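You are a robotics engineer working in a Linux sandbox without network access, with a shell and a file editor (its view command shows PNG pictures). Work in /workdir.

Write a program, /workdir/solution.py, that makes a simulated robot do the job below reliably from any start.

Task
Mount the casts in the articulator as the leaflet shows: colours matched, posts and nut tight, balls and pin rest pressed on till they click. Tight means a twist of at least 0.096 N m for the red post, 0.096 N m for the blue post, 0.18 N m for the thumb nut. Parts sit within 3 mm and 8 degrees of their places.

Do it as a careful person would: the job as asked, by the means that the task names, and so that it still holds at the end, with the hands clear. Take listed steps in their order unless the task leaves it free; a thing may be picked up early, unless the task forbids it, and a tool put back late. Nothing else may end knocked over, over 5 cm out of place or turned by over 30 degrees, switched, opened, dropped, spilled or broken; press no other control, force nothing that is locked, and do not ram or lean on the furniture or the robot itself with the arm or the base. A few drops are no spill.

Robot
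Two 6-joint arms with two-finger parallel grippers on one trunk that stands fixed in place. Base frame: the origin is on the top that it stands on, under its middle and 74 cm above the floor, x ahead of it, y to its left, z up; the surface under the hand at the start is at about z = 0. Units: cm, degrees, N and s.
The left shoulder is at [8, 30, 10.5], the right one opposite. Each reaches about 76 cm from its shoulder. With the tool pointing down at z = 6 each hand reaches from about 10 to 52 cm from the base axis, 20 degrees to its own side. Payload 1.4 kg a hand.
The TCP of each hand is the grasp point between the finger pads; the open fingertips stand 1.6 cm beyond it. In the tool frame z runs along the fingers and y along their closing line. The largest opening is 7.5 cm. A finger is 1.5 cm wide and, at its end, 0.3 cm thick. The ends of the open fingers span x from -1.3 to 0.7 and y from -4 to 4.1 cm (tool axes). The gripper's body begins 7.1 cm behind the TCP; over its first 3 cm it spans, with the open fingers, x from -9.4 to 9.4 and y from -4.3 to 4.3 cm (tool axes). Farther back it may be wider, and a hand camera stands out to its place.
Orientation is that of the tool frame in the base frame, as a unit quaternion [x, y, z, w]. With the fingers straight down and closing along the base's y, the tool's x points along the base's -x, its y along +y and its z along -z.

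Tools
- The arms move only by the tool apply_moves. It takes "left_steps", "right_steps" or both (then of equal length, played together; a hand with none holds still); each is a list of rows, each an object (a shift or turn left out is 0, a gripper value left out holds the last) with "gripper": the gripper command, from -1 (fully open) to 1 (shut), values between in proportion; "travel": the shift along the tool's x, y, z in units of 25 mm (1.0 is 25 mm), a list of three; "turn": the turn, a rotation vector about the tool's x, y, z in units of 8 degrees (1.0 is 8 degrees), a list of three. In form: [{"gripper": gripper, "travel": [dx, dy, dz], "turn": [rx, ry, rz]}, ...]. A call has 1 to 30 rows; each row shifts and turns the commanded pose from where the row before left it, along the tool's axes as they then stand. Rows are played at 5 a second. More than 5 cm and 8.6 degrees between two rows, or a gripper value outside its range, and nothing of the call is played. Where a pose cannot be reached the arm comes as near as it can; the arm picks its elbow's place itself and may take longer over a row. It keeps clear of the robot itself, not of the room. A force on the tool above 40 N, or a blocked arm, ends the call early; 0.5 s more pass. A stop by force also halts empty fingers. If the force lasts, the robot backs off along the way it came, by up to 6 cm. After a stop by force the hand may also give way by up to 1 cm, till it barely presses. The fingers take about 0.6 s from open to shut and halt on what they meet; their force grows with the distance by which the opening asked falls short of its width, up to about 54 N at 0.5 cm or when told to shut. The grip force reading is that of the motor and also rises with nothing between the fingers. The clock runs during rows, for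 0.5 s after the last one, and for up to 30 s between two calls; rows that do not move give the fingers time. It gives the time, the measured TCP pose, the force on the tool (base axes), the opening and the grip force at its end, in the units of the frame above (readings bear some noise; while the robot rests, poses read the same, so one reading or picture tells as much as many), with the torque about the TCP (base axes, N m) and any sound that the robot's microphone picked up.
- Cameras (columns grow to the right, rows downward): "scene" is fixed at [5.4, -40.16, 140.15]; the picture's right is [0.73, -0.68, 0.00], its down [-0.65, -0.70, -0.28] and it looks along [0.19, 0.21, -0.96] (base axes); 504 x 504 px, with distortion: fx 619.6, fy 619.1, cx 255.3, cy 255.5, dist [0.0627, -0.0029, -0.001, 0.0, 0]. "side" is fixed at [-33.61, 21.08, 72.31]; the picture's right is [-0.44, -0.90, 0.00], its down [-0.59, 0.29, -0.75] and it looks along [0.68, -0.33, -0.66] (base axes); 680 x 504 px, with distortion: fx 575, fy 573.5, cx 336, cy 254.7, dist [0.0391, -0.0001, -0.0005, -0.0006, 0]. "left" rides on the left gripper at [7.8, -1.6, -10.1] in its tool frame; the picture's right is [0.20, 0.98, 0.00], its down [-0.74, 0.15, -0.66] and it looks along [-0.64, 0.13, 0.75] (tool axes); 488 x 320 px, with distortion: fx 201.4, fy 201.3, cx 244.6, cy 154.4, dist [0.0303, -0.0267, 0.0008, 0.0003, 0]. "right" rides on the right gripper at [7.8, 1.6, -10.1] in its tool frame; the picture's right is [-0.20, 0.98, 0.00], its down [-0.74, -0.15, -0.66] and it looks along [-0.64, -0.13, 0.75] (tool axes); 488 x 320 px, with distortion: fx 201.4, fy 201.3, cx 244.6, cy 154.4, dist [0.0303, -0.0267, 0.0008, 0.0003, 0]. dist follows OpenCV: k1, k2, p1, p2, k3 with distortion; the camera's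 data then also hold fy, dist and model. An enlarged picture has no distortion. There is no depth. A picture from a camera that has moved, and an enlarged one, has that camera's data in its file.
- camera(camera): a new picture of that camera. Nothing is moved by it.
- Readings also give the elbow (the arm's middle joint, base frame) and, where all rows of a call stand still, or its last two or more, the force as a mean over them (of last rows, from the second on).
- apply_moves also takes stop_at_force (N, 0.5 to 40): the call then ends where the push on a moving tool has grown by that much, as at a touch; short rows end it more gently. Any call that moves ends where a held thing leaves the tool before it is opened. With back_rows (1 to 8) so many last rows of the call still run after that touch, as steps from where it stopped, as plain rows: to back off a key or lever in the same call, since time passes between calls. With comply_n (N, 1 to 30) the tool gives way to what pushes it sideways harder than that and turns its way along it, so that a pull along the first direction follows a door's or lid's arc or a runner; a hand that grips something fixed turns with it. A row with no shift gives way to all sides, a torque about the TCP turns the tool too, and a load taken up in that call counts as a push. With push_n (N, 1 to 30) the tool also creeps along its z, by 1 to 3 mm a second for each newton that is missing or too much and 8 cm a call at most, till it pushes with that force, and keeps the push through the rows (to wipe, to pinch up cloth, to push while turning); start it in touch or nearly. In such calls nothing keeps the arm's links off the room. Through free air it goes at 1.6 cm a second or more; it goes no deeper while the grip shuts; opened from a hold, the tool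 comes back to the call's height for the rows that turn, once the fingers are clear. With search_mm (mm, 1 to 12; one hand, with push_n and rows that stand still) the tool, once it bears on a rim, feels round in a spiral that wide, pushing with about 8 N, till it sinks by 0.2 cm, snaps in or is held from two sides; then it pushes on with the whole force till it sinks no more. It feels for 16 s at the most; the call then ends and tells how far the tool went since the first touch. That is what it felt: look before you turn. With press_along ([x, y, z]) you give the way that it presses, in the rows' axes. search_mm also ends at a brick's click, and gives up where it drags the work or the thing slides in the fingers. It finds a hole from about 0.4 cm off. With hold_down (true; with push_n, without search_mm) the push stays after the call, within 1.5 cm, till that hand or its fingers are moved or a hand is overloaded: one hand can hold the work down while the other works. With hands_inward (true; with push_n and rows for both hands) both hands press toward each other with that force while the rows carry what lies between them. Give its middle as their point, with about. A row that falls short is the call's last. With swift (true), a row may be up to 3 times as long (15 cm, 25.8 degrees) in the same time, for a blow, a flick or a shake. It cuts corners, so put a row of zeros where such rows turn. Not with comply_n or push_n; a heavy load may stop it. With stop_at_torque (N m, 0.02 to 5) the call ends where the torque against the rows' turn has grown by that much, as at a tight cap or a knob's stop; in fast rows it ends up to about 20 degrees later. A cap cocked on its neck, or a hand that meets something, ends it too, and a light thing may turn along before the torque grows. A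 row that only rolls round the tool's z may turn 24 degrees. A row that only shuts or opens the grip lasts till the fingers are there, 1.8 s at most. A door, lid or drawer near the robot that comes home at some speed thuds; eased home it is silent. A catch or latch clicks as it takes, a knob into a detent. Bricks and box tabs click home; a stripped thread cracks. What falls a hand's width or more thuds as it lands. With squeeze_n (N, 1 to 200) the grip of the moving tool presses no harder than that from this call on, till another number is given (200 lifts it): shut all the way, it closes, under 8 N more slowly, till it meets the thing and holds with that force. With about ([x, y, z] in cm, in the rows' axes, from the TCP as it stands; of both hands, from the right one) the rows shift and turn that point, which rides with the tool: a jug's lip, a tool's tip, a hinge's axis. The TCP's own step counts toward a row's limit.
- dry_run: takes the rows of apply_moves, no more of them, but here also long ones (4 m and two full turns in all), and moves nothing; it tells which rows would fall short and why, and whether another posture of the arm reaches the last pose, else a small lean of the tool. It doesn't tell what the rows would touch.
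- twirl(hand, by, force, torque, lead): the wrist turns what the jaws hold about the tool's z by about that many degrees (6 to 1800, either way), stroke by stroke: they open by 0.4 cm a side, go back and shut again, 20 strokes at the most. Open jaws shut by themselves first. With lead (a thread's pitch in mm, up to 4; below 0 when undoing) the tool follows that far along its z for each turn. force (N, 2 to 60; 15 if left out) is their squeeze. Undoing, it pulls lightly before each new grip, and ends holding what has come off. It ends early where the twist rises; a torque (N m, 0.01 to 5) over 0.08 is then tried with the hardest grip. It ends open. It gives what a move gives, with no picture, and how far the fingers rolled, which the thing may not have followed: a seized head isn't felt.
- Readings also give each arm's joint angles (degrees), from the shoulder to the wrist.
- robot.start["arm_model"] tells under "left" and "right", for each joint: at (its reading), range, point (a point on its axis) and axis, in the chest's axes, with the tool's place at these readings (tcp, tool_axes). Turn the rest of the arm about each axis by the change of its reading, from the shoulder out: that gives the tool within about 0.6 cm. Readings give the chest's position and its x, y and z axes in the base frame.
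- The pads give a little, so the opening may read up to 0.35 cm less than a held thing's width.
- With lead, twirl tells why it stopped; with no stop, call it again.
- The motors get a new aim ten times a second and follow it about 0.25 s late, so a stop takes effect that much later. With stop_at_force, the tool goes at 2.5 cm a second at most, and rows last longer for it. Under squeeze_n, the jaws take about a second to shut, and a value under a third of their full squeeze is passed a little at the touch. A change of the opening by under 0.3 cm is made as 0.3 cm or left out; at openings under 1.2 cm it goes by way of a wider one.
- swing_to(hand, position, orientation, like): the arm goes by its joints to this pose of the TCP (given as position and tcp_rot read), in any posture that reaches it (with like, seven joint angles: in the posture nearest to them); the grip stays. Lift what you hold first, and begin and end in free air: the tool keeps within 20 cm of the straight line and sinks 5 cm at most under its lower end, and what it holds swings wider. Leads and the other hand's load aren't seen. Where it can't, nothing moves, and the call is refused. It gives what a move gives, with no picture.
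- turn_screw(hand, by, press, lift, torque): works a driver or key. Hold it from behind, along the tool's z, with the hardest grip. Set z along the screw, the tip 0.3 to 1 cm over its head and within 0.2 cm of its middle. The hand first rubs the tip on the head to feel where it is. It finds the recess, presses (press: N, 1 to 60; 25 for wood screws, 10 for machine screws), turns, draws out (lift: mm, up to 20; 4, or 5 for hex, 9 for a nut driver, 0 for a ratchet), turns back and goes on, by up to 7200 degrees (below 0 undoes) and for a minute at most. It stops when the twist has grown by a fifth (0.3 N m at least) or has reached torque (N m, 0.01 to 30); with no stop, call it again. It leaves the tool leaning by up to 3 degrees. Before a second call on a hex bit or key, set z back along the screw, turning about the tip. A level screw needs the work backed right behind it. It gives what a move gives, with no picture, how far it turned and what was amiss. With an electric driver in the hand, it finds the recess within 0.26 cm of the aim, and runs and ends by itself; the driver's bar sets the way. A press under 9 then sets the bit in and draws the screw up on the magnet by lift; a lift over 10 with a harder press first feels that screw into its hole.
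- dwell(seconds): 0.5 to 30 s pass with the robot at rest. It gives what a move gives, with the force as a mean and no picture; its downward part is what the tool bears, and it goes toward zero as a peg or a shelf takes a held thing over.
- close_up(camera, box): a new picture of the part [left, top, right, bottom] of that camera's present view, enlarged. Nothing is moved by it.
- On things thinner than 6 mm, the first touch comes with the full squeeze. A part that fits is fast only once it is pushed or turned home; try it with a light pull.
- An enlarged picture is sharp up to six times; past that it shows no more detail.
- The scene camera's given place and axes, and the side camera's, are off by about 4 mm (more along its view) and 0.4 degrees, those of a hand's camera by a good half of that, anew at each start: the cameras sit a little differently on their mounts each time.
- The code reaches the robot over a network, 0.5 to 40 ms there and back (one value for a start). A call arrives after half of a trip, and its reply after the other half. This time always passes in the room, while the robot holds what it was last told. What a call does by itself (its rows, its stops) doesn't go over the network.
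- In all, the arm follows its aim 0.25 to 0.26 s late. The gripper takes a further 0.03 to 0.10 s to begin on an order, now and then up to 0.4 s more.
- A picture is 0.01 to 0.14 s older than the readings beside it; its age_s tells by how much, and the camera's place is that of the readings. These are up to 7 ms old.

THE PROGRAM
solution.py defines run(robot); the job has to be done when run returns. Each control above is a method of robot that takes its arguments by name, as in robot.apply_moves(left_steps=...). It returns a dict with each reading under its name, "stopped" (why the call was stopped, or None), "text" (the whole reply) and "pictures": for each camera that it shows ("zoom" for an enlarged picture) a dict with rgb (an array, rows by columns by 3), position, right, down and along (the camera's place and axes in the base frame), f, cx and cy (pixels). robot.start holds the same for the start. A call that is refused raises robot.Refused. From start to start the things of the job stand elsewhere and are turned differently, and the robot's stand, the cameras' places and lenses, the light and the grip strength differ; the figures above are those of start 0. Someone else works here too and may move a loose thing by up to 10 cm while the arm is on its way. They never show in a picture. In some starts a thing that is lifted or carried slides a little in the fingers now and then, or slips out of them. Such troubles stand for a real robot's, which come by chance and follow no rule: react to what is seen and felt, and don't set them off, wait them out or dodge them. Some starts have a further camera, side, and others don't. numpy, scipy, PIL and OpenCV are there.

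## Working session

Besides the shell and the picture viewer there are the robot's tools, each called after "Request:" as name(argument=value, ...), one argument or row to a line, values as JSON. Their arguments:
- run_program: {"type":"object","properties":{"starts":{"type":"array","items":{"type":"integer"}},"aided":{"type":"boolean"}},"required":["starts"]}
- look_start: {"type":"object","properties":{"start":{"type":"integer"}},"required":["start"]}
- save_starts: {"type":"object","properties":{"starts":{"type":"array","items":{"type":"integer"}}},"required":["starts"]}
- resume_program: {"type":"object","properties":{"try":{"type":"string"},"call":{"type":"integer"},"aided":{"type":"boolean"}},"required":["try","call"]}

Start 0 reads:
time_s: 0.0
left_position: [39.89, 29.64, 12.23]
left_tcp_rot: [0.0, 1.0, -0.003, -0.006]
left_contact_force: [0.4, 0.3, 0.2]
left_wrist_torque: [0.02, 0.03, 0.01]
left_grip_width: 7.49
left_gripper_force: 0.1
left_joint angles: [0.4, 25.7, 0.0, 73.7, 81.3, 89.7, 0.4]
left_elbow: [19.51, 29.9, 34.31]
right_position: [39.88, -29.61, 11.88]
right_tcp_rot: [0.0, 1.0, 0.003, -0.015]
right_contact_force: [1.3, -0.4, -0.4]
right_wrist_torque: [0.02, -0.03, 0.03]
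right_grip_width: 7.49
right_gripper_force: 0.1
right_joint angles: [0.4, 26.7, 0.0, 73.3, 81.8, 89.6, 0.4]
right_elbow: [19.8, -29.89, 34.11]
chest position: [-0.01, 0.0, 10.49]
chest axes: [[1.0, 0.0, 0.0], [0.0, 1.0, 0.0], [0.0, 0.0, 1.0]]
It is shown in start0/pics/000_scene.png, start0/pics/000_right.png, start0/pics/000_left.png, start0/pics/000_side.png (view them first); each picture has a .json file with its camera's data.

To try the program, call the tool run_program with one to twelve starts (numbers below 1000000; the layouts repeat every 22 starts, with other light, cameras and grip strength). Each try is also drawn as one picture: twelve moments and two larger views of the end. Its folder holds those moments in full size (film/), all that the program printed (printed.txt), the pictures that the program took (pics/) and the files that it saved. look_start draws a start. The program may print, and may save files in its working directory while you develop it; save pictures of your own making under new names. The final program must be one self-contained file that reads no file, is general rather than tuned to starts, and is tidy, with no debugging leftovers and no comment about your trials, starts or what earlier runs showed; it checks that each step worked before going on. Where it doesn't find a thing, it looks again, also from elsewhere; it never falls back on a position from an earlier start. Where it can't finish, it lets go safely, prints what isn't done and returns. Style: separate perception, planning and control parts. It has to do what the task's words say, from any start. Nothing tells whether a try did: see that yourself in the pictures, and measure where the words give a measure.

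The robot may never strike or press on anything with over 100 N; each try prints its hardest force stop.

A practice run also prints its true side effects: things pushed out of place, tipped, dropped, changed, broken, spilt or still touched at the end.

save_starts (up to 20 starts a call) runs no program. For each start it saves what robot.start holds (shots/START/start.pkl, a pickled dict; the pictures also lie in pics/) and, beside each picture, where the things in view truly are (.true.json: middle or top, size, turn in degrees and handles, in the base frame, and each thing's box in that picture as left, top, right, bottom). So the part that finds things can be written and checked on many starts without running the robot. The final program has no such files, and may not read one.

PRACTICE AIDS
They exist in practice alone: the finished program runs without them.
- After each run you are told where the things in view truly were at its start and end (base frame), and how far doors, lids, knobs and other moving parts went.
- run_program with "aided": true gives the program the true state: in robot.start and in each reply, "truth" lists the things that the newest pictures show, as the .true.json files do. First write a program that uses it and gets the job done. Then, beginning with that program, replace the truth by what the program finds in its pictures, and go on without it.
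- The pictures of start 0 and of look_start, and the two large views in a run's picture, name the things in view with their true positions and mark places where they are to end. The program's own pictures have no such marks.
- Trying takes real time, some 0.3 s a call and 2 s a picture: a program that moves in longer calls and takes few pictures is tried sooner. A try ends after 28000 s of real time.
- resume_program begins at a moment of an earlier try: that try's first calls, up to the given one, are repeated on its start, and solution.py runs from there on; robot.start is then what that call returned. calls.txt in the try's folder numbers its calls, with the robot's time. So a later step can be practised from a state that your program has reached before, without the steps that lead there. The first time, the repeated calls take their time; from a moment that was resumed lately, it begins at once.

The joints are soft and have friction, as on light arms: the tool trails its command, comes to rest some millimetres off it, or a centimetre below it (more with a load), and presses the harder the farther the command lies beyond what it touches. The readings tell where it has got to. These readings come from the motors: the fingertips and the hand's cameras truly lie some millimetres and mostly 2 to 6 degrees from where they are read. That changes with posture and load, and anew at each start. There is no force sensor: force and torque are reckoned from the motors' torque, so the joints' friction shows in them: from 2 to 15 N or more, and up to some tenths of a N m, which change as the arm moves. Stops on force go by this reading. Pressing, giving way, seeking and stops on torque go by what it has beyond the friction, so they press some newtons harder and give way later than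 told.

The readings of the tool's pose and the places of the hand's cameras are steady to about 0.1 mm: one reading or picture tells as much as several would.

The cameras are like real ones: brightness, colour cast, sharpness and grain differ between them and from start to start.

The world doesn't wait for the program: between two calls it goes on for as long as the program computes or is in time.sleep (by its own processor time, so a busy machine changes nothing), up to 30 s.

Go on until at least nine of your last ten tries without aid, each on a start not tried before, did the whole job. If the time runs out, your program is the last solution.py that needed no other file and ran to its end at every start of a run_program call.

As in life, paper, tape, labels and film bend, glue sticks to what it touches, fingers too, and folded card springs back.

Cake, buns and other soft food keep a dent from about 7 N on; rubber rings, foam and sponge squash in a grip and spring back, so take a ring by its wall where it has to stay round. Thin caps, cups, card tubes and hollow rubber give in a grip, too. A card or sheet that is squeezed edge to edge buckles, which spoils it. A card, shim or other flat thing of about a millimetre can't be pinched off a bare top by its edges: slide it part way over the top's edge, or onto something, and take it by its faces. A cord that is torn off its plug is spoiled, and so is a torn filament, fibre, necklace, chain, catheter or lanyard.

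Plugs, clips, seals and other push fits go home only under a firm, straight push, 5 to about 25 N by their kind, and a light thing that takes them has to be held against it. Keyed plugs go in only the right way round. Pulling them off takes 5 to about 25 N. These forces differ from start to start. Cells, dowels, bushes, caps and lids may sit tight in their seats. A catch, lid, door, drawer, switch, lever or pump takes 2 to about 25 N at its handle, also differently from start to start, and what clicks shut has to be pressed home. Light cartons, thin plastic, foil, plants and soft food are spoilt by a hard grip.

```bash
cd /workdir; ls -laR . | head -60; nproc; free -g; python3 -c "import cv2, scipy, numpy; print(cv2.__version__, scipy.__version__, numpy.__version__)"; python3 --version
```

```text
.:
total 16
drwxr-xr-x  4 agent agent 4096 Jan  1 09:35 .
drwxr-xr-x 22 root  root  4096 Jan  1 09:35 ..
drwxr-xr-x  2 agent agent 4096 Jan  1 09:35 pics
drwxr-xr-x  3 agent agent 4096 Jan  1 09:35 start0

./pics:
total 8
drwxr-xr-x 2 agent agent 4096 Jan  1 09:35 .
drwxr-xr-x 4 agent agent 4096 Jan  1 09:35 ..

./start0:
total 12
drwxr-xr-x 3 agent agent 4096 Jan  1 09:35 .
drwxr-xr-x 4 agent agent 4096 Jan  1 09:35 ..
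drwxr-xr-x 2 agent agent 4096 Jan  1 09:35 pics

./start0/pics:
total 1400
drwxr-xr-x 2 agent agent   4096 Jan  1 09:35 .
drwxr-xr-x 3 agent agent   4096 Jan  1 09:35 ..
-rw-r--r-- 1 agent agent    270 Jan  1  1970 000_left.json
-rw-r--r-- 1 agent agent 228884 Jan  1  1970 000_left.png
-rw-r--r-- 1 agent agent    275 Jan  1  1970 000_right.json
-rw-r--r-- 1 agent agent 209620 Jan  1  1970 000_right.png
-rw-r--r-- 1 agent agent    270 Jan  1  1970 000_scene.json
-rw-r--r-- 1 agent agent 409520 Jan  1  1970 000_scene.png
-rw-r--r-- 1 agent agent    276 Jan  1  1970 000_side.json
-rw-r--r-- 1 agent agent 556010 Jan  1  1970 000_side.png
2
               total        used        free      shared  buff/cache   available
Mem:               3           0           3           0           0           3
Swap:              0           0           0
4.12.0 1.16.1 2.3.5
Python 3.13.15
```

View /workdir/start0/pics/000_scene.png

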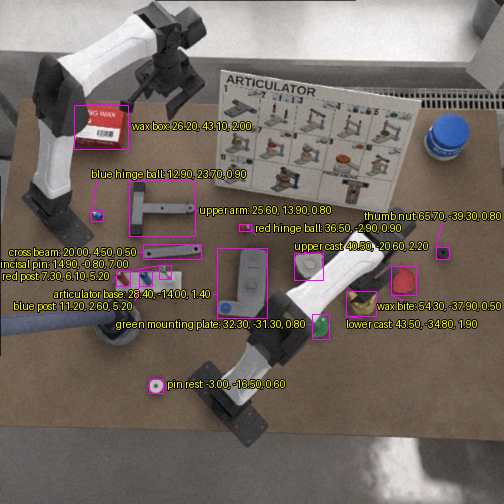

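View /workdir/start0/pics/000_side.png

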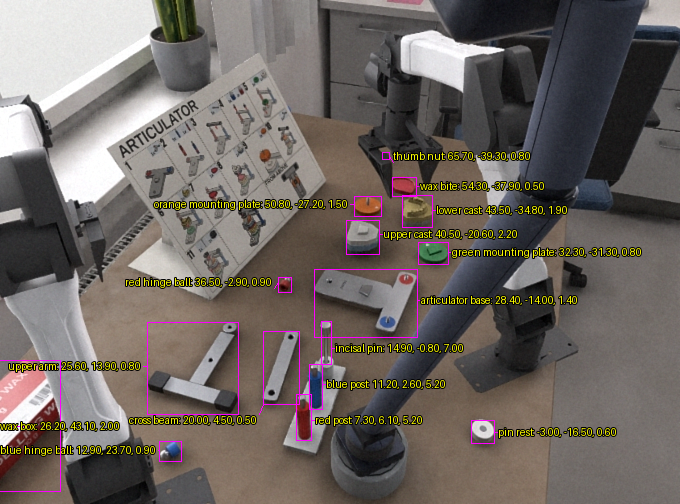

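View /workdir/start0/pics/000_left.png

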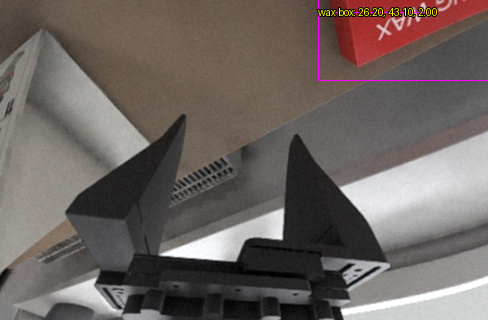

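View /workdir/start0/pics/000_right.png

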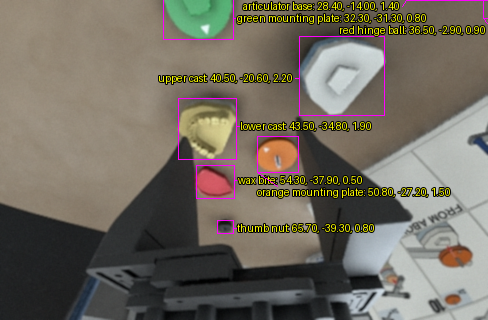

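Request:
save_starts(
  starts=[0,1,2,3,4,5,6,7,8,9,10,11,12,13,14,15,16,17,18,19],
)

```text
shots/0: start.pkl, pics/000_scene.true.json, pics/000_right.true.json, pics/000_left.true.json, pics/000_side.true.json
shots/1: start.pkl, pics/000_scene.true.json, pics/000_right.true.json, pics/000_left.true.json, pics/000_side.true.json
shots/2: start.pkl, pics/000_scene.true.json, pics/000_right.true.json, pics/000_left.true.json, pics/000_side.true.json
shots/3: start.pkl, pics/000_scene.true.json, pics/000_right.true.json, pics/000_left.true.json, pics/000_side.true.json
shots/4: start.pkl, pics/000_scene.true.json, pics/000_right.true.json, pics/000_left.true.json, pics/000_side.true.json
shots/5: start.pkl, pics/000_scene.true.json, pics/000_right.true.json, pics/000_left.true.json, pics/000_side.true.json
start 6: the simulator could not run this start; take another
start 7: the simulator could not run this start; take another
shots/8: start.pkl, pics/000_scene.true.json, pics/000_right.true.json, pics/000_left.true.json, pics/000_side.true.json
shots/9: start.pkl, pics/000_scene.true.json, pics/000_right.true.json, pics/000_left.true.json, pics/000_side.true.json
shots/10: start.pkl, pics/000_scene.true.json, pics/000_right.true.json, pics/000_left.true.json, pics/000_side.true.json
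shots/11: start.pkl, pics/000_scene.true.json, pics/000_right.true.json, pics/000_left.true.json, pics/000_side.true.json
shots/12: start.pkl, pics/000_scene.true.json, pics/000_right.true.json, pics/000_left.true.json, pics/000_side.true.json
shots/13: start.pkl, pics/000_scene.true.json, pics/000_right.true.json, pics/000_left.true.json, pics/000_side.true.json
shots/14: start.pkl, pics/000_scene.true.json, pics/000_right.true.json, pics/000_left.true.json, pics/000_side.true.json
shots/15: start.pkl, pics/000_scene.true.json, pics/000_right.true.json, pics/000_left.true.json, pics/000_side.true.json
shots/16: start.pkl, pics/000_scene.true.json, pics/000_right.true.json, pics/000_left.true.json, pics/000_side.true.json
shots/17: start.pkl, pics/000_scene.true.json, pics/000_right.true.json, pics/000_left.true.json, pics/000_side.true.json
shots/18: start.pkl, pics/000_scene.true.json, pics/000_right.true.json, pics/000_left.true.json, pics/000_side.true.json
shots/19: start.pkl, pics/000_scene.true.json, pics/000_right.true.json, pics/000_left.true.json, pics/000_side.true.json
```

```bash
cd /workdir; cat start0/pics/*.json; pip list 2>/dev/null
```

```text
{"position": [32.1, 27.94, 22.31], "right": [-0.2023, 0.9794, -0.0024], "down": [0.746, 0.1557, 0.6476], "along": [0.6346, 0.1292, -0.762], "f": 201.4, "cx": 244.6, "cy": 154.4, "fy": 201.3, "dist": [0.0303, -0.0267, 0.0008, 0.0003, 0], "model": "radial", "age_s": 0.09}{"position": [32.29, -28.01, 22.07], "right": [0.2029, 0.9792, 0.0018], "down": [0.7574, -0.1581, 0.6335], "along": [0.6206, -0.1271, -0.7737], "f": 201.4, "cx": 244.6, "cy": 154.4, "fy": 201.3, "dist": [0.0303, -0.0267, 0.0008, 0.0003, 0], "model": "radial", "age_s": 0.093}{"position": [5.4, -40.16, 140.15], "right": [0.7307, -0.6827, 0.0], "down":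 [-0.6545, -0.7006, -0.2844], "along": [0.1941, 0.2078, -0.9587], "f": 619.6, "cx": 255.3, "cy": 255.5, "fy": 619.1, "dist": [0.0627, -0.0029, -0.001, 0.0, 0], "model": "radial", "age_s": 0.112}{"position": [-33.61, 21.08, 72.31], "right": [-0.4357, -0.9001, 0.0], "down": [-0.5914, 0.2863, -0.7538], "along": [0.6785, -0.3285, -0.6571], "f": 575.0, "cx": 336.0, "cy": 254.7, "fy": 573.5, "dist": [0.0391, -0.0001, -0.0005, -0.0006, 0], "model": "radial", "age_s": 0.09}
```

Request:
save_starts(
  starts=[20,21,22,23,28,29,50,51],
)

```text
shots/20: start.pkl, pics/000_scene.true.json, pics/000_right.true.json, pics/000_left.true.json, pics/000_side.true.json
shots/21: start.pkl, pics/000_scene.true.json, pics/000_right.true.json, pics/000_left.true.json, pics/000_side.true.json
shots/22: start.pkl, pics/000_scene.true.json, pics/000_right.true.json, pics/000_left.true.json, pics/000_side.true.json
shots/23: start.pkl, pics/000_scene.true.json, pics/000_right.true.json, pics/000_left.true.json, pics/000_side.true.json
start 28: the simulator could not run this start; take another
shots/29: start.pkl, pics/000_scene.true.json, pics/000_right.true.json, pics/000_left.true.json, pics/000_side.true.json
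shots/50: start.pkl, pics/000_scene.true.json, pics/000_right.true.json, pics/000_left.true.json, pics/000_side.true.json
shots/51: start.pkl, pics/000_scene.true.json, pics/000_right.true.json, pics/000_left.true.json, pics/000_side.true.json
```

```bash
cd /workdir; ls shots/0 shots/0/pics; cat shots/0/pics/000_scene.true.json; echo; cat shots/0/pics/000_side.true.json; python3 -c "
import pickle
d=pickle.load(open('shots/0/start.pkl','rb'))
for k,v in d.items():
    if k=='pictures':
        for c,p in v.items(): print(c,{a:(b if a!='rgb' else b.shape) for a,b in p.items()})
    else: print(k,v)
"; python3 -c "
import pkgutil
print(sorted(m.name for m in pkgutil.iter_modules() if 'site-packages' in str(m.module_finder)))"; which gcc g++ cc
```

```text
shots/0:
pics
start.pkl

shots/0/pics:
000_left.json
000_left.png
000_left.true.json
000_right.json
000_right.png
000_right.true.json
000_scene.json
000_scene.png
000_scene.true.json
000_side.json
000_side.png
000_side.true.json
{"time_s": 0.0, "things": [{"name": "articulator base", "centre": [28.4, -14.0, 1.4], "size": [14.8, 16.3, 2.7], "yaw": 133.0, "tilt": 0, "foot_top_z": [0.0, 2.7], "box": [217, 248, 267, 318]}, {"name": "cross beam", "centre": [20.0, 4.5, 0.5], "size": [13.6, 2.2, 1.0], "yaw": -37.0, "tilt": 0, "foot_top_z": [0.0, 1.0], "box": [143, 244, 201, 259]}, {"name": "green mounting plate", "centre": [32.3, -31.3, 0.8], "size": [5.6, 5.6, 1.6], "yaw": 88.0, "tilt": 0, "foot_top_z": [0.0, 1.6], "box": [312, 314, 329, 339]}, {"name": "lower cast", "centre": [43.5, -34.8, 1.9], "size": [6.7, 5.7, 3.7], "yaw": -36.0, "tilt": 0, "foot_top_z": [0.0, 3.7], "box": [346, 291, 376, 316]}, {"name": "wax bite", "centre": [54.3, -37.9, 0.5], "size": [6.7, 5.3, 1.0], "yaw": 23.0, "tilt": 0, "foot_top_z": [0.0, 1.1],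 "box": [391, 266, 416, 295]}, {"name": "upper cast", "centre": [40.5, -20.6, 2.2], "size": [6.7, 5.7, 4.3], "yaw": -38.0, "tilt": 0, "foot_top_z": [0.0, 4.3], "box": [294, 253, 323, 280]}, {"name": "orange mounting plate", "centre": [50.8, -27.2, 1.5], "size": [5.6, 5.6, 3.0], "yaw": -53.0, "tilt": 0, "foot_top_z": [0.0, 3.0]}, {"name": "upper arm", "centre": [25.6, 13.9, 0.8], "size": [13.6, 15.0, 1.6], "yaw": 46.0, "tilt": 0, "foot_top_z": [0.0, 1.6], "box": [129, 181, 195, 236]}, {"name": "incisal pin", "centre": [14.9, -0.8, 7.0], "size": [1.4, 1.4, 11.6], "yaw": -42.0, "tilt": 2, "foot_top_z": [1.2, 12.8], "box": [159, 265, 171, 279]}, {"name": "red post", "centre": [7.3, 6.1, 5.2], "size": [1.8, 1.8, 8.8], "yaw": -42.0, "tilt": 0, "foot_top_z": [0.8, 9.6], "box": [116, 271, 130, 286]}, {"name": "red hinge ball", "centre": [36.5, -2.9, 0.9], "size": [1.8, 1.8, 2.6], "yaw": -45.0, "tilt": 90, "foot_top_z": [0.0, 1.8], "box": [239, 224, 251, 231]}, {"name": "blue post", "centre": [11.2, 2.6, 5.2], "size": [1.8, 1.8, 8.8], "yaw": -42.0, "tilt": 0, "foot_top_z": [0.8, 9.6], "box": [139, 271, 152, 286]}, {"name": "blue hinge ball", "centre": [12.9, 23.7, 0.9], "size": [1.8, 1.8, 2.6], "yaw": 106.0, "tilt": 90, "foot_top_z": [0.0, 1.8], "box": [91, 211, 103, 221]}, {"name": "pin rest", "centre": [-3.0, -16.5, 0.6], "size": [3.0, 3.0, 1.2], "yaw": -21.0, "tilt": 0, "foot_top_z": [0.0, 1.2], "box": [149, 379, 163, 393]}, {"name": "thumb nut", "centre": [65.7, -39.3, 0.8], "size": [2.8, 2.8, 1.6], "yaw": 62.0, "tilt": 0, "foot_top_z": [0.0, 1.6], "box": [436, 247, 449, 259]}, {"name": "wax box", "centre": [26.2, 43.1, 2.0], "size": [18.0, 9.0, 4.0], "yaw": -50.0, "tilt": 0, "foot_top_z": [0.0, 4.0], "box": [74, 105, 128, 149]}]}
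{"time_s": 0.0, "things": [{"name": "articulator base", "centre": [28.4, -14.0, 1.4], "size": [14.8, 16.3, 2.7], "yaw": 133.0, "tilt": 0, "foot_top_z": [0.0, 2.7], "box": [314, 269, 417, 337]}, {"name": "cross beam", "centre": [20.0, 4.5, 0.5], "size": [13.6, 2.2, 1.0], "yaw": -37.0, "tilt": 0, "foot_top_z": [0.0, 1.0], "box": [263, 331, 299, 404]}, {"name": "green mounting plate", "centre": [32.3, -31.3, 0.8], "size": [5.6, 5.6, 1.6], "yaw": 88.0, "tilt": 0, "foot_top_z": [0.0, 1.6], "box": [418, 242, 448, 264]}, {"name": "lower cast", "centre": [43.5, -34.8, 1.9], "size": [6.7, 5.7, 3.7], "yaw": -36.0, "tilt": 0, "foot_top_z": [0.0, 3.7], "box": [402, 195, 432, 227]}, {"name": "wax bite", "centre": [54.3, -37.9, 0.5], "size": [6.7, 5.3, 1.0], "yaw": 23.0, "tilt": 0, "foot_top_z": [0.0, 1.1], "box": [392, 177, 416, 196]}, {"name": "upper cast", "centre": [40.5, -20.6, 2.2], "size": [6.7, 5.7, 4.3], "yaw": -38.0, "tilt": 0, "foot_top_z": [0.0, 4.3], "box": [346, 220, 379, 254]}, {"name": "orange mounting plate", "centre": [50.8, -27.2, 1.5], "size": [5.6, 5.6, 3.0], "yaw": -53.0, "tilt": 0, "foot_top_z": [0.0, 3.0], "box": [354, 196, 381, 216]}, {"name": "upper arm", "centre": [25.6, 13.9, 0.8], "size": [13.6, 15.0, 1.6], "yaw": 46.0, "tilt": 0, "foot_top_z": [0.0, 1.6], "box": [147, 322, 238, 414]}, {"name": "incisal pin", "centre": [14.9, -0.8, 7.0], "size": [1.4, 1.4, 11.6], "yaw": -42.0, "tilt": 2, "foot_top_z": [1.2, 12.8], "box": [321, 321, 331, 364]}, {"name": "red post", "centre": [7.3, 6.1, 5.2], "size": [1.8, 1.8, 8.8], "yaw": -42.0, "tilt": 0, "foot_top_z": [0.8, 9.6], "box": [296, 394, 311, 440]}, {"name": "red hinge ball", "centre": [36.5, -2.9, 0.9], "size": [1.8, 1.8, 2.6], "yaw": -45.0, "tilt": 90, "foot_top_z": [0.0, 1.8], "box": [278, 277, 291, 292]}, {"name":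 "blue post", "centre": [11.2, 2.6, 5.2], "size": [1.8, 1.8, 8.8], "yaw": -42.0, "tilt": 0, "foot_top_z": [0.8, 9.6], "box": [309, 364, 322, 409]}, {"name": "blue hinge ball", "centre": [12.9, 23.7, 0.9], "size": [1.8, 1.8, 2.6], "yaw": 106.0, "tilt": 90, "foot_top_z": [0.0, 1.8], "box": [159, 441, 181, 461]}, {"name": "pin rest", "centre": [-3.0, -16.5, 0.6], "size": [3.0, 3.0, 1.2], "yaw": -21.0, "tilt": 0, "foot_top_z": [0.0, 1.2], "box": [471, 420, 494, 443]}, {"name": "thumb nut", "centre": [65.7, -39.3, 0.8], "size": [2.8, 2.8, 1.6], "yaw": 62.0, "tilt": 0, "foot_top_z": [0.0, 1.6], "box": [382, 152, 389, 159]}, {"name": "wax box", "centre": [26.2, 43.1, 2.0], "size": [18.0, 9.0, 4.0], "yaw": -50.0, "tilt": 0, "foot_top_z": [0.0, 4.0], "box": [-12, 360, 60, 491]}]}stopped None
text time_s: 0.0
left_position: [39.89, 29.64, 12.23]
left_tcp_rot: [0.0, 1.0, -0.003, -0.006]
left_contact_force: [0.4, 0.3, 0.2]
left_wrist_torque: [0.02, 0.03, 0.01]
left_grip_width: 7.49
left_gripper_force: 0.1
left_joint angles: [0.4, 25.7, 0.0, 73.7, 81.3, 89.7, 0.4]
left_elbow: [19.51, 29.9, 34.31]
right_position: [39.88, -29.61, 11.88]
right_tcp_rot: [0.0, 1.0, 0.003, -0.015]
right_contact_force: [1.3, -0.4, -0.4]
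right_wrist_torque: [0.02, -0.03, 0.03]
right_grip_width: 7.49
right_gripper_force: 0.1
right_joint angles: [0.4, 26.7, 0.0, 73.3, 81.8, 89.6, 0.4]
right_elbow: [19.8, -29.89, 34.11]
chest position: [-0.01, 0.0, 10.49]
chest axes: [[1.0, 0.0, 0.0], [0.0, 1.0, 0.0], [0.0, 0.0, 1.0]]
time_s 0.0
left_position [39.89, 29.64, 12.23]
left_tcp_rot [0.0, 1.0, -0.003, -0.006]
left_contact_force [0.4, 0.3, 0.2]
left_wrist_torque [0.02, 0.03, 0.01]
left_grip_width 7.49
left_gripper_force 0.1
left_joint angles [0.4, 25.7, 0.0, 73.7, 81.3, 89.7, 0.4]
left_elbow [19.51, 29.9, 34.31]
right_position [39.88, -29.61, 11.88]
right_tcp_rot [0.0, 1.0, 0.003, -0.015]
right_contact_force [1.3, -0.4, -0.4]
right_wrist_torque [0.02, -0.03, 0.03]
right_grip_width 7.49
right_gripper_force 0.1
right_joint angles [0.4, 26.7, 0.0, 73.3, 81.8, 89.6, 0.4]
right_elbow [19.8, -29.89, 34.11]
chest position [-0.01, 0.0, 10.49]
chest axes [[1.0, 0.0, 0.0], [0.0, 1.0, 0.0], [0.0, 0.0, 1.0]]
scene {'position': array([  5.4 , -40.16, 140.15]), 'right': array([ 0.7307, -0.6827,  0.    ]), 'down': array([-0.6545, -0.7006, -0.2844]), 'along': array([ 0.1941,  0.2078, -0.9587]), 'f': 619.6, 'cx': 255.3, 'cy': 255.5, 'fy': 619.1, 'dist': array([ 0.0627, -0.0029, -0.001 ,  0.    ,  0.    ]), 'model': 'radial', 'age_s': 0.112, 'rgb': (504, 504, 3)}
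right {'position': array([ 32.29, -28.01,  22.07]), 'right': array([0.2029, 0.9792, 0.0018]), 'down': array([ 0.7574, -0.1581,  0.6335]), 'along': array([ 0.6206, -0.1271, -0.7737]), 'f': 201.4, 'cx': 244.6, 'cy': 154.4, 'fy': 201.3, 'dist': array([ 0.0303, -0.0267,  0.0008,  0.0003,  0.    ]), 'model': 'radial', 'age_s': 0.093, 'rgb': (320, 488, 3)}
left {'position': array([32.1 , 27.94, 22.31]), 'right': array([-0.2023,  0.9794, -0.0024]), 'down': array([0.746 , 0.1557, 0.6476]), 'along': array([ 0.6346,  0.1292, -0.762 ]), 'f': 201.4, 'cx': 244.6, 'cy': 154.4, 'fy': 201.3, 'dist': array([ 0.0303, -0.0267,  0.0008,  0.0003,  0.    ]), 'model': 'radial', 'age_s': 0.09, 'rgb': (320, 488, 3)}
side {'position': array([-33.61,  21.08,  72.31]), 'right': array([-0.4357, -0.9001,  0.    ]), 'down': array([-0.5914,  0.2863, -0.7538]), 'along': array([ 0.6785, -0.3285, -0.6571]), 'f': 575.0, 'cx': 336.0, 'cy': 254.7, 'fy': 573.5, 'dist': array([ 0.0391, -0.0001, -0.0005, -0.0006,  0.    ]), 'model': 'radial', 'age_s': 0.09, 'rgb': (504, 680, 3)}
arm_model {'left': {'at': [0.43, 25.73, 0.0, 73.67, 81.32, 89.68, 0.43], 'range': [[-148.0, 173.0], [-88.0, 118.0], [0.0, 0.0], [2.0, 175.0], [-88.0, 88.0], [2.0, 178.0], [-118.0, 118.0]], 'point': [[6.0, 30.0, -4.09], [8.0, 29.98, 0.0], [8.0, 29.98, 0.0], [19.46, 29.9, 23.79], [44.61, 29.71, 25.7], [48.47, 29.68, 18.26], [44.47, 29.69, 14.78]], 'axis': [[0.0, 0.0, -1.0], [0.0074, 1.0, 0.0], [0.0, 0.0, 0.0], [0.0074, 1.0, 0.0], [0.0074, 1.0, 0.0], [0.9999, -0.0074, -0.0125], [0.0125, 0.0055, 0.9999]], 'slides': [False, False, False, False, False, False, False], 'tcp': [39.91, 29.62, 1.73], 'tool_axes': [[-0.9999, 0.0, 0.0125], [-0.0001, 1.0, -0.0055], [-0.0125, -0.0055, -0.9999]]}, 'right': {'at': [0.39, 26.65, 0.0, 73.28, 81.81, 89.59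, 0.36], 'range': [[-148.0, 173.0], [-88.0, 118.0], [0.0, 0.0], [2.0, 175.0], [-88.0, 88.0], [2.0, 178.0], [-118.0, 118.0]], 'point': [[6.0, -30.0, -4.09], [8.0, -29.98, 0.0], [8.0, -29.98, 0.0], [19.84, -29.9, 23.6], [45.01, -29.73, 25.28], [48.73, -29.71, 17.77], [44.68, -29.71, 14.36]], 'axis': [[0.0, 0.0, 1.0], [-0.0068, 1.0, 0.0], [0.0, 0.0, 0.0], [-0.0068, 1.0, 0.0], [-0.0068, 1.0, 0.0], [-0.9995, -0.0068, 0.0303], [-0.0304, 0.0069, -0.9995]], 'slides': [False, False, False, False, False, False, False], 'tcp': [39.88, -29.62, 1.4], 'tool_axes': [[-0.9995, -0.0006, 0.0304], [-0.0004, 1.0, 0.0069], [-0.0304, 0.0069, -0.9995]]}}
['OpenGL', 'PIL', 'absl', 'etils', 'fsspec', 'glfw', 'importlib_resources', 'mujoco', 'numpy', 'scipy', 'typing_extensions', 'zipp']which: no gcc in (/usr/local/sbin:/usr/local/bin:/usr/sbin:/usr/bin:/sbin:/bin)
which: no g++ in (/usr/local/sbin:/usr/local/bin:/usr/sbin:/usr/bin:/sbin:/bin)
which: no cc in (/usr/local/sbin:/usr/local/bin:/usr/sbin:/usr/bin:/sbin:/bin)
```

```bash
cd /workdir; cat > solution.py <<'EOF'
import numpy as np, cv2
def run(robot):
    for name, cam, box in [("l1","scene",[210,60,430,220]),("l2","side",[100,50,330,300]),
        ("a1","scene",[215,65,299,149]),("a2","scene",[280,75,364,159]),("a3","scene",[340,85,424,169]),
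        ("a4","scene",[210,120,294,204]),("a5","scene",[275,130,359,214]),("a6","scene",[335,135,419,219]),
        ("b1","side",[305,255,425,345]),("b2","side",[340,170,460,270]),("b3","side",[140,315,260,420]),("b4","side",[255,315,375,455]),
        ("b5","side",[140,425,200,475]),("b6","side",[255,260,315,310]),("b7","side",[450,405,510,455])]:
        r = robot.close_up(camera=cam, box=box)
        p = r["pictures"]["zoom"]
        print(name, {k:(v if k!='rgb' else v.shape) for k,v in p.items()})
        print(r["text"])
        cv2.imwrite(name+".png", p["rgb"][:,:,::-1])
    print(r.keys())
    print(r.get("truth"))
EOF
python3 - <<'EOF'
import cv2, numpy as np
ims=[cv2.imread(f'/workdir/shots/{i}/pics/000_scene.png') for i in [0,1,2,3,4,5,8,9,10,11,12,13]]
print([i.shape for i in ims])
ims=[cv2.resize(i,(504,504)) for i in ims]
cv2.imwrite('/workdir/pics/m1.png',np.vstack([np.hstack(ims[i:i+4]) for i in (0,4,8)]))
EOF
```

```text
[(504, 504, 3), (504, 504, 3), (504, 504, 3), (504, 504, 3), (504, 504, 3), (504, 504, 3), (504, 504, 3), (504, 504, 3), (504, 504, 3), (504, 504, 3), (504, 504, 3), (504, 504, 3)]
```

Request:
run_program(
  starts=[0],
  aided=true,
)

```text
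start 0: the program ran to its end; ended at 1 s after 15 calls; force stops 0; side effects: none; picture: runs/003_start0/film.png
truly, at the start (base frame, cm): articulator base middle [28.4, -14.0, 1.4], turned 133.0 degrees; cross beam middle [20.0, 4.5, 0.5], turned -37.0 degrees; green mounting plate middle [32.3, -31.3, 0.8], turned 88.0 degrees; lower cast middle [43.5, -34.8, 1.9], turned -36.0 degrees; wax bite middle [54.3, -37.9, 0.5], turned 23.0 degrees; upper cast middle [40.5, -20.6, 2.2], turned -38.0 degrees; orange mounting plate middle [50.8, -27.2, 1.5], turned -53.0 degrees; upper arm middle [25.6, 13.9, 0.8], turned 46.0 degrees; incisal pin middle [14.9, -0.8, 7.0], turned -42.0 degrees; red post middle [7.3, 6.1, 5.2], turned -42.0 degrees; red hinge ball middle [36.5, -2.9, 0.9], turned -45.0 degrees; blue post middle [11.2, 2.6, 5.2], turned -42.0 degrees; blue hinge ball middle [12.9, 23.7, 0.9], turned 106.0 degrees; pin rest middle [-3.0, -16.5, 0.6], turned -21.0 degrees; thumb nut middle [65.7, -39.3, 0.8], turned 62.0 degrees; wax box middle [26.2, 43.1, 2.0], turned -50.0 degrees
truly, at the end (base frame, cm): articulator base middle [28.4, -14.0, 1.4], turned 133.0 degrees; cross beam middle [20.0, 4.5, 0.5], turned -37.0 degrees; green mounting plate middle [32.3, -31.3, 0.8], turned 88.0 degrees; lower cast middle [43.5, -34.8, 1.9], turned -36.0 degrees; wax bite middle [54.3, -37.9, 0.5], turned 23.0 degrees; upper cast middle [40.5, -20.6, 2.2], turned -38.0 degrees; orange mounting plate middle [50.8, -27.2, 1.5], turned -53.0 degrees; upper arm middle [25.6, 13.9, 0.8], turned 46.0 degrees; incisal pin middle [14.9, -0.8, 7.0], turned -42.0 degrees; red post middle [7.3, 6.1, 5.2], turned -42.0 degrees; red hinge ball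 middle [36.5, -2.9, 0.9], turned -45.0 degrees; blue post middle [11.2, 2.6, 5.2], turned -42.0 degrees; blue hinge ball middle [12.9, 23.7, 0.9], turned 106.0 degrees; pin rest middle [-3.0, -16.5, 0.6], turned -21.0 degrees; thumb nut middle [65.7, -39.3, 0.8], turned 62.0 degrees; wax box middle [26.2, 43.1, 2.0], turned -50.0 degrees
': array([-33.61,  21.08,  72.31]), 'right': array([-0.4357, -0.9001,  0.    ]), 'down': array([-0.5914,  0.2863, -0.7538]), 'along': array([ 0.6785, -0.3285, -0.6571]), 'f': 5842.2, 'cx': -1115.6, 'cy': -1523.0, 'age_s': 0.082, 'rgb': (507, 680, 3)}
10.16 times; it has an f, cx and cy of its own
dict_keys(['stopped', 'text', '10.16 times; it has an f, cx and cy of its own', 'truth', 'pictures'])
[{'name': 'articulator base', 'centre': [28.4, -14.0, 1.4], 'size': [14.8, 16.3, 2.7], 'yaw': 133.0, 'tilt': 0, 'foot_top_z': [0.0, 2.7]}, {'name': 'cross beam', 'centre': [20.0, 4.5, 0.5], 'size': [13.6, 2.2, 1.0], 'yaw': -37.0, 'tilt': 0, 'foot_top_z': [0.0, 1.0]}, {'name': 'green mounting plate', 'centre': [32.3, -31.3, 0.8], 'size': [5.6, 5.6, 1.6], 'yaw': 88.0, 'tilt': 0, 'foot_top_z': [0.0, 1.6]}, {'name': 'lower cast', 'centre': [43.5, -34.8, 1.9], 'size': [6.7, 5.7, 3.7], 'yaw': -36.0, 'tilt': 0, 'foot_top_z': [0.0, 3.7]}, {'name': 'wax bite', 'centre': [54.3, -37.9, 0.5], 'size': [6.7, 5.3, 1.0], 'yaw': 23.0, 'tilt': 0, 'foot_top_z': [0.0, 1.1]}, {'name': 'upper cast', 'centre': [40.5, -20.6, 2.2], 'size': [6.7, 5.7, 4.3], 'yaw': -38.0, 'tilt': 0, 'foot_top_z': [0.0, 4.3]}, {'name': 'orange mounting plate', 'centre': [50.8, -27.2, 1.5], 'size': [5.6, 5.6, 3.0], 'yaw': -53.0, 'tilt': 0, 'foot_top_z': [0.0, 3.0]}, {'name': 'upper arm', 'centre': [25.6, 13.9, 0.8], 'size': [13.6, 15.0, 1.6], 'yaw': 46.0, 'tilt': 0, 'foot_top_z': [0.0, 1.6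]}, {'name': 'incisal pin', 'centre': [14.9, -0.8, 7.0], 'size': [1.4, 1.4, 11.6], 'yaw': -42.0, 'tilt': 2, 'foot_top_z': [1.2, 12.8]}, {'name': 'red post', 'centre': [7.3, 6.1, 5.2], 'size': [1.8, 1.8, 8.8], 'yaw': -42.0, 'tilt': 0, 'foot_top_z': [0.8, 9.6]}, {'name': 'red hinge ball', 'centre': [36.5, -2.9, 0.9], 'size': [1.8, 1.8, 2.6], 'yaw': -45.0, 'tilt': 90, 'foot_top_z': [0.0, 1.8]}, {'name': 'blue post', 'centre': [11.2, 2.6, 5.2], 'size': [1.8, 1.8, 8.8], 'yaw': -42.0, 'tilt': 0, 'foot_top_z': [0.8, 9.6]}, {'name': 'blue hinge ball', 'centre': [12.9, 23.7, 0.9], 'size': [1.8, 1.8, 2.6], 'yaw': 106.0, 'tilt': 90, 'foot_top_z': [0.0, 1.8]}, {'name': 'pin rest', 'centre': [-3.0, -16.5, 0.6], 'size': [3.0, 3.0, 1.2], 'yaw': -21.0, 'tilt': 0, 'foot_top_z': [0.0, 1.2]}, {'name': 'thumb nut', 'centre': [65.7, -39.3, 0.8], 'size': [2.8, 2.8, 1.6], 'yaw': 62.0, 'tilt': 0, 'foot_top_z': [0.0, 1.6]}, {'name': 'wax box', 'centre': [26.2, 43.1, 2.0], 'size': [18.0, 9.0, 4.0], 'yaw': -50.0, 'tilt': 0, 'foot_top_z': [0.0, 4.0]}]
```

View /workdir/pics/m1.png

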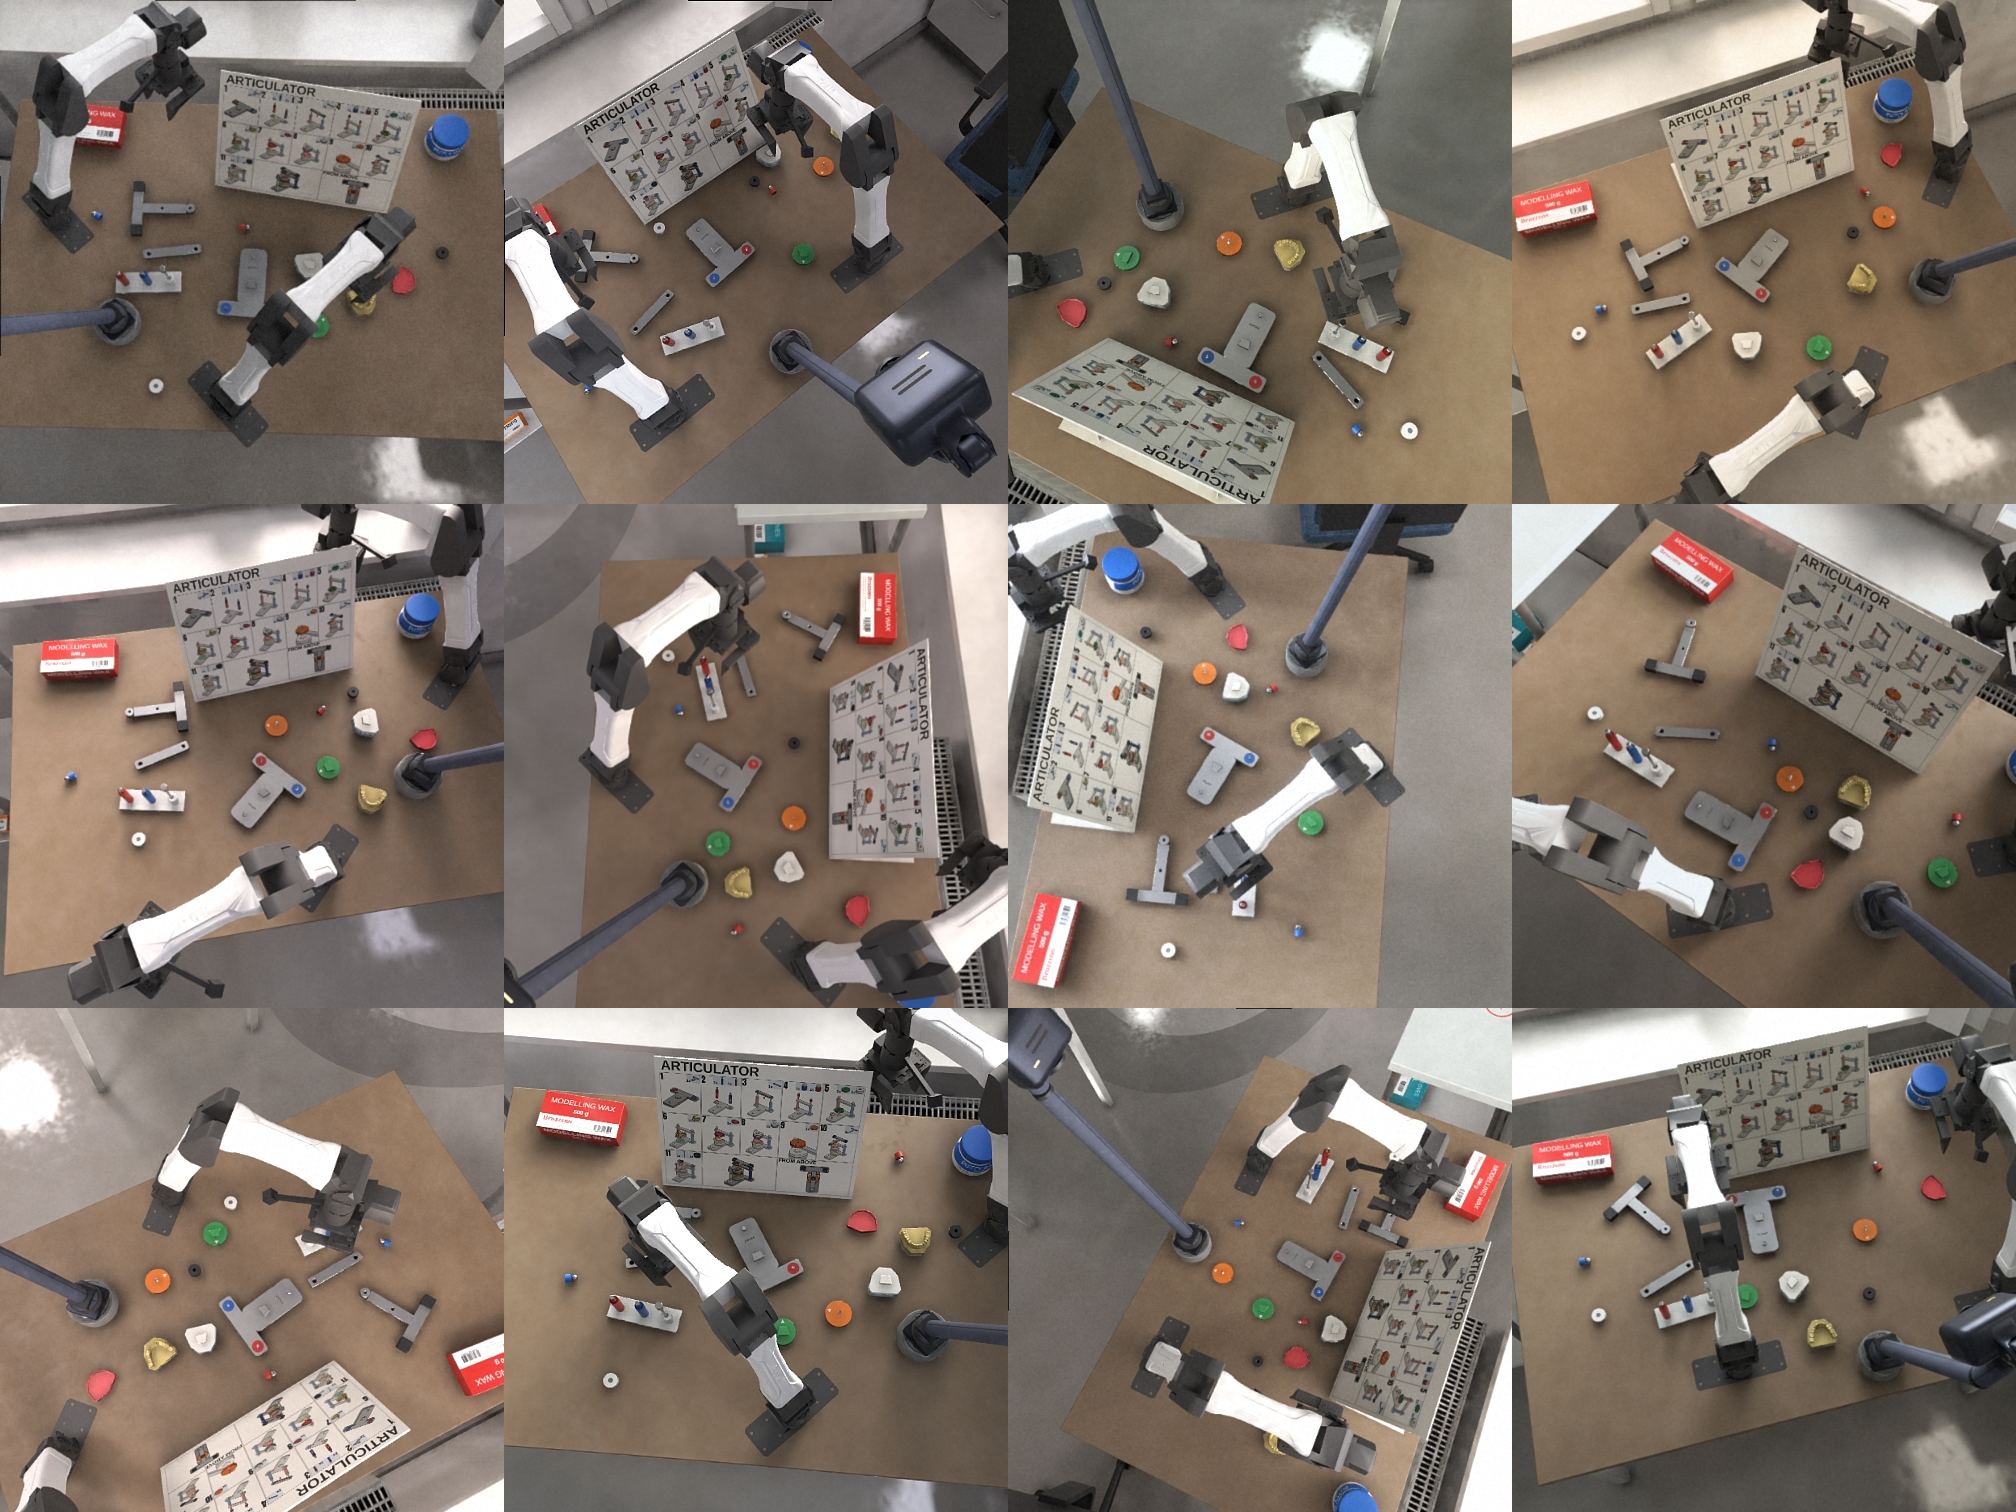

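```bash
cd /workdir; ls runs/003_start0 runs/003_start0/pics; cat runs/003_start0/calls.txt; head -c 1500 runs/003_start0/printed.txt; python3 - <<'EOF'
import cv2, numpy as np
d='/workdir/runs/003_start0/'
ims=[cv2.imread(d+f'a{i}.png') for i in range(1,7)]
print([i.shape for i in ims])
cv2.imwrite('/workdir/pics/m1.png',np.vstack([np.hstack(ims[i:i+3]) for i in (0,3)]))
EOF
```

```text
runs/003_start0:
a1.png
a2.png
a3.png
a4.png
a5.png
a6.png
b1.png
b2.png
b3.png
b4.png
b5.png
b6.png
b7.png
calls.txt
film
film.png
l1.png
l2.png
pics
printed.txt
solution.py

runs/003_start0/pics:
000_left.json
000_left.png
000_right.json
000_right.png
000_scene.json
000_scene.png
000_side.json
000_side.png
001_zoom.json
001_zoom.png
002_zoom.json
002_zoom.png
003_zoom.json
003_zoom.png
004_zoom.json
004_zoom.png
005_zoom.json
005_zoom.png
006_zoom.json
006_zoom.png
007_zoom.json
007_zoom.png
008_zoom.json
008_zoom.png
009_zoom.json
009_zoom.png
010_zoom.json
010_zoom.png
011_zoom.json
011_zoom.png
012_zoom.json
012_zoom.png
013_zoom.json
013_zoom.png
014_zoom.json
014_zoom.png
015_zoom.json
015_zoom.png
1 0.0 s close_up
2 0.1 s close_up
3 0.1 s close_up
4 0.2 s close_up
5 0.2 s close_up
6 0.3 s close_up
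7 0.3 s close_up
8 0.3 s close_up
9 0.4 s close_up
10 0.4 s close_up
11 0.5 s close_up
12 0.5 s close_up
13 0.6 s close_up
14 0.6 s close_up
15 0.7 s close_up
l1 {'position': array([  5.4 , -40.16, 140.15]), 'right': array([ 0.7307, -0.6827,  0.    ]), 'down': array([-0.6545, -0.7006, -0.2844]), 'along': array([ 0.1941,  0.2078, -0.9587]), 'f': 1425.5, 'cx': 104.0, 'cy': 515.9, 'age_s': 0.085, 'rgb': (504, 504, 3)}
2.30 times; it has an f, cx and cy of its own
l2 {'position': array([-33.61,  21.08,  72.31]), 'right': array([-0.4357, -0.9001,  0.    ]), 'down': array([-0.5914,  0.2863, -0.7538]), 'along': array([ 0.6785, -0.3285, -0.6571]), 'f': 1168.1, 'cx': 583.9, 'cy': 414.5, 'age_s': 0.08, 'rgb': (507, 680, 3)}
2.03 times; it has an f, cx and cy of its own
a1 {'position': array([  5.4 , -40.16, 140.15]), 'right': array([ 0.7307, -0.6827,  0.    ]), 'down': array([-0.6545, -0.7006, -0.2844]), 'along': array([ 0.1941,  0.2078, -0.9587]), 'f': 3727.4, 'cx': 241.5, 'cy': 1141.2, 'age_s': 0.084, 'rgb': (504, 504, 3)}
6.02 times; it has an f, cx and cy of its own
a2 {'position': array([  5.4 , -40.16, 140.15]), 'right': array([ 0.7307, -0.6827,  0.    ]), 'down': array([-0.6545, -0.7006, -0.2844]), 'along': array([ 0.1941,  0.2078, -0.9587]), 'f': 3727.4, 'cx': -147.6, 'cy': 1081.2, 'age_s': 0.091, 'rgb': (504, 504, 3)}
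6.02 times; it has an f, cx and cy of its own
a3 {'position': array([  5.4 , -40.16, 140.15]), 'right': array([ 0.7307, -0.6827,  0.    ]), 'down': array([-0.6545, -0.7006, -0.2844]), 'along': array([ 0.1941,  0.2078, -0.9587]), 'f': 3738.1, 'cx': -507.9, 'cy': 1022.6, 'age_s': 0.098, 'rgb': (504, 504, 3)}
6.03 times; [(504, 504, 3), (504, 504, 3), (504, 504, 3), (504, 504, 3), (504, 504, 3), (504, 504, 3)]
```

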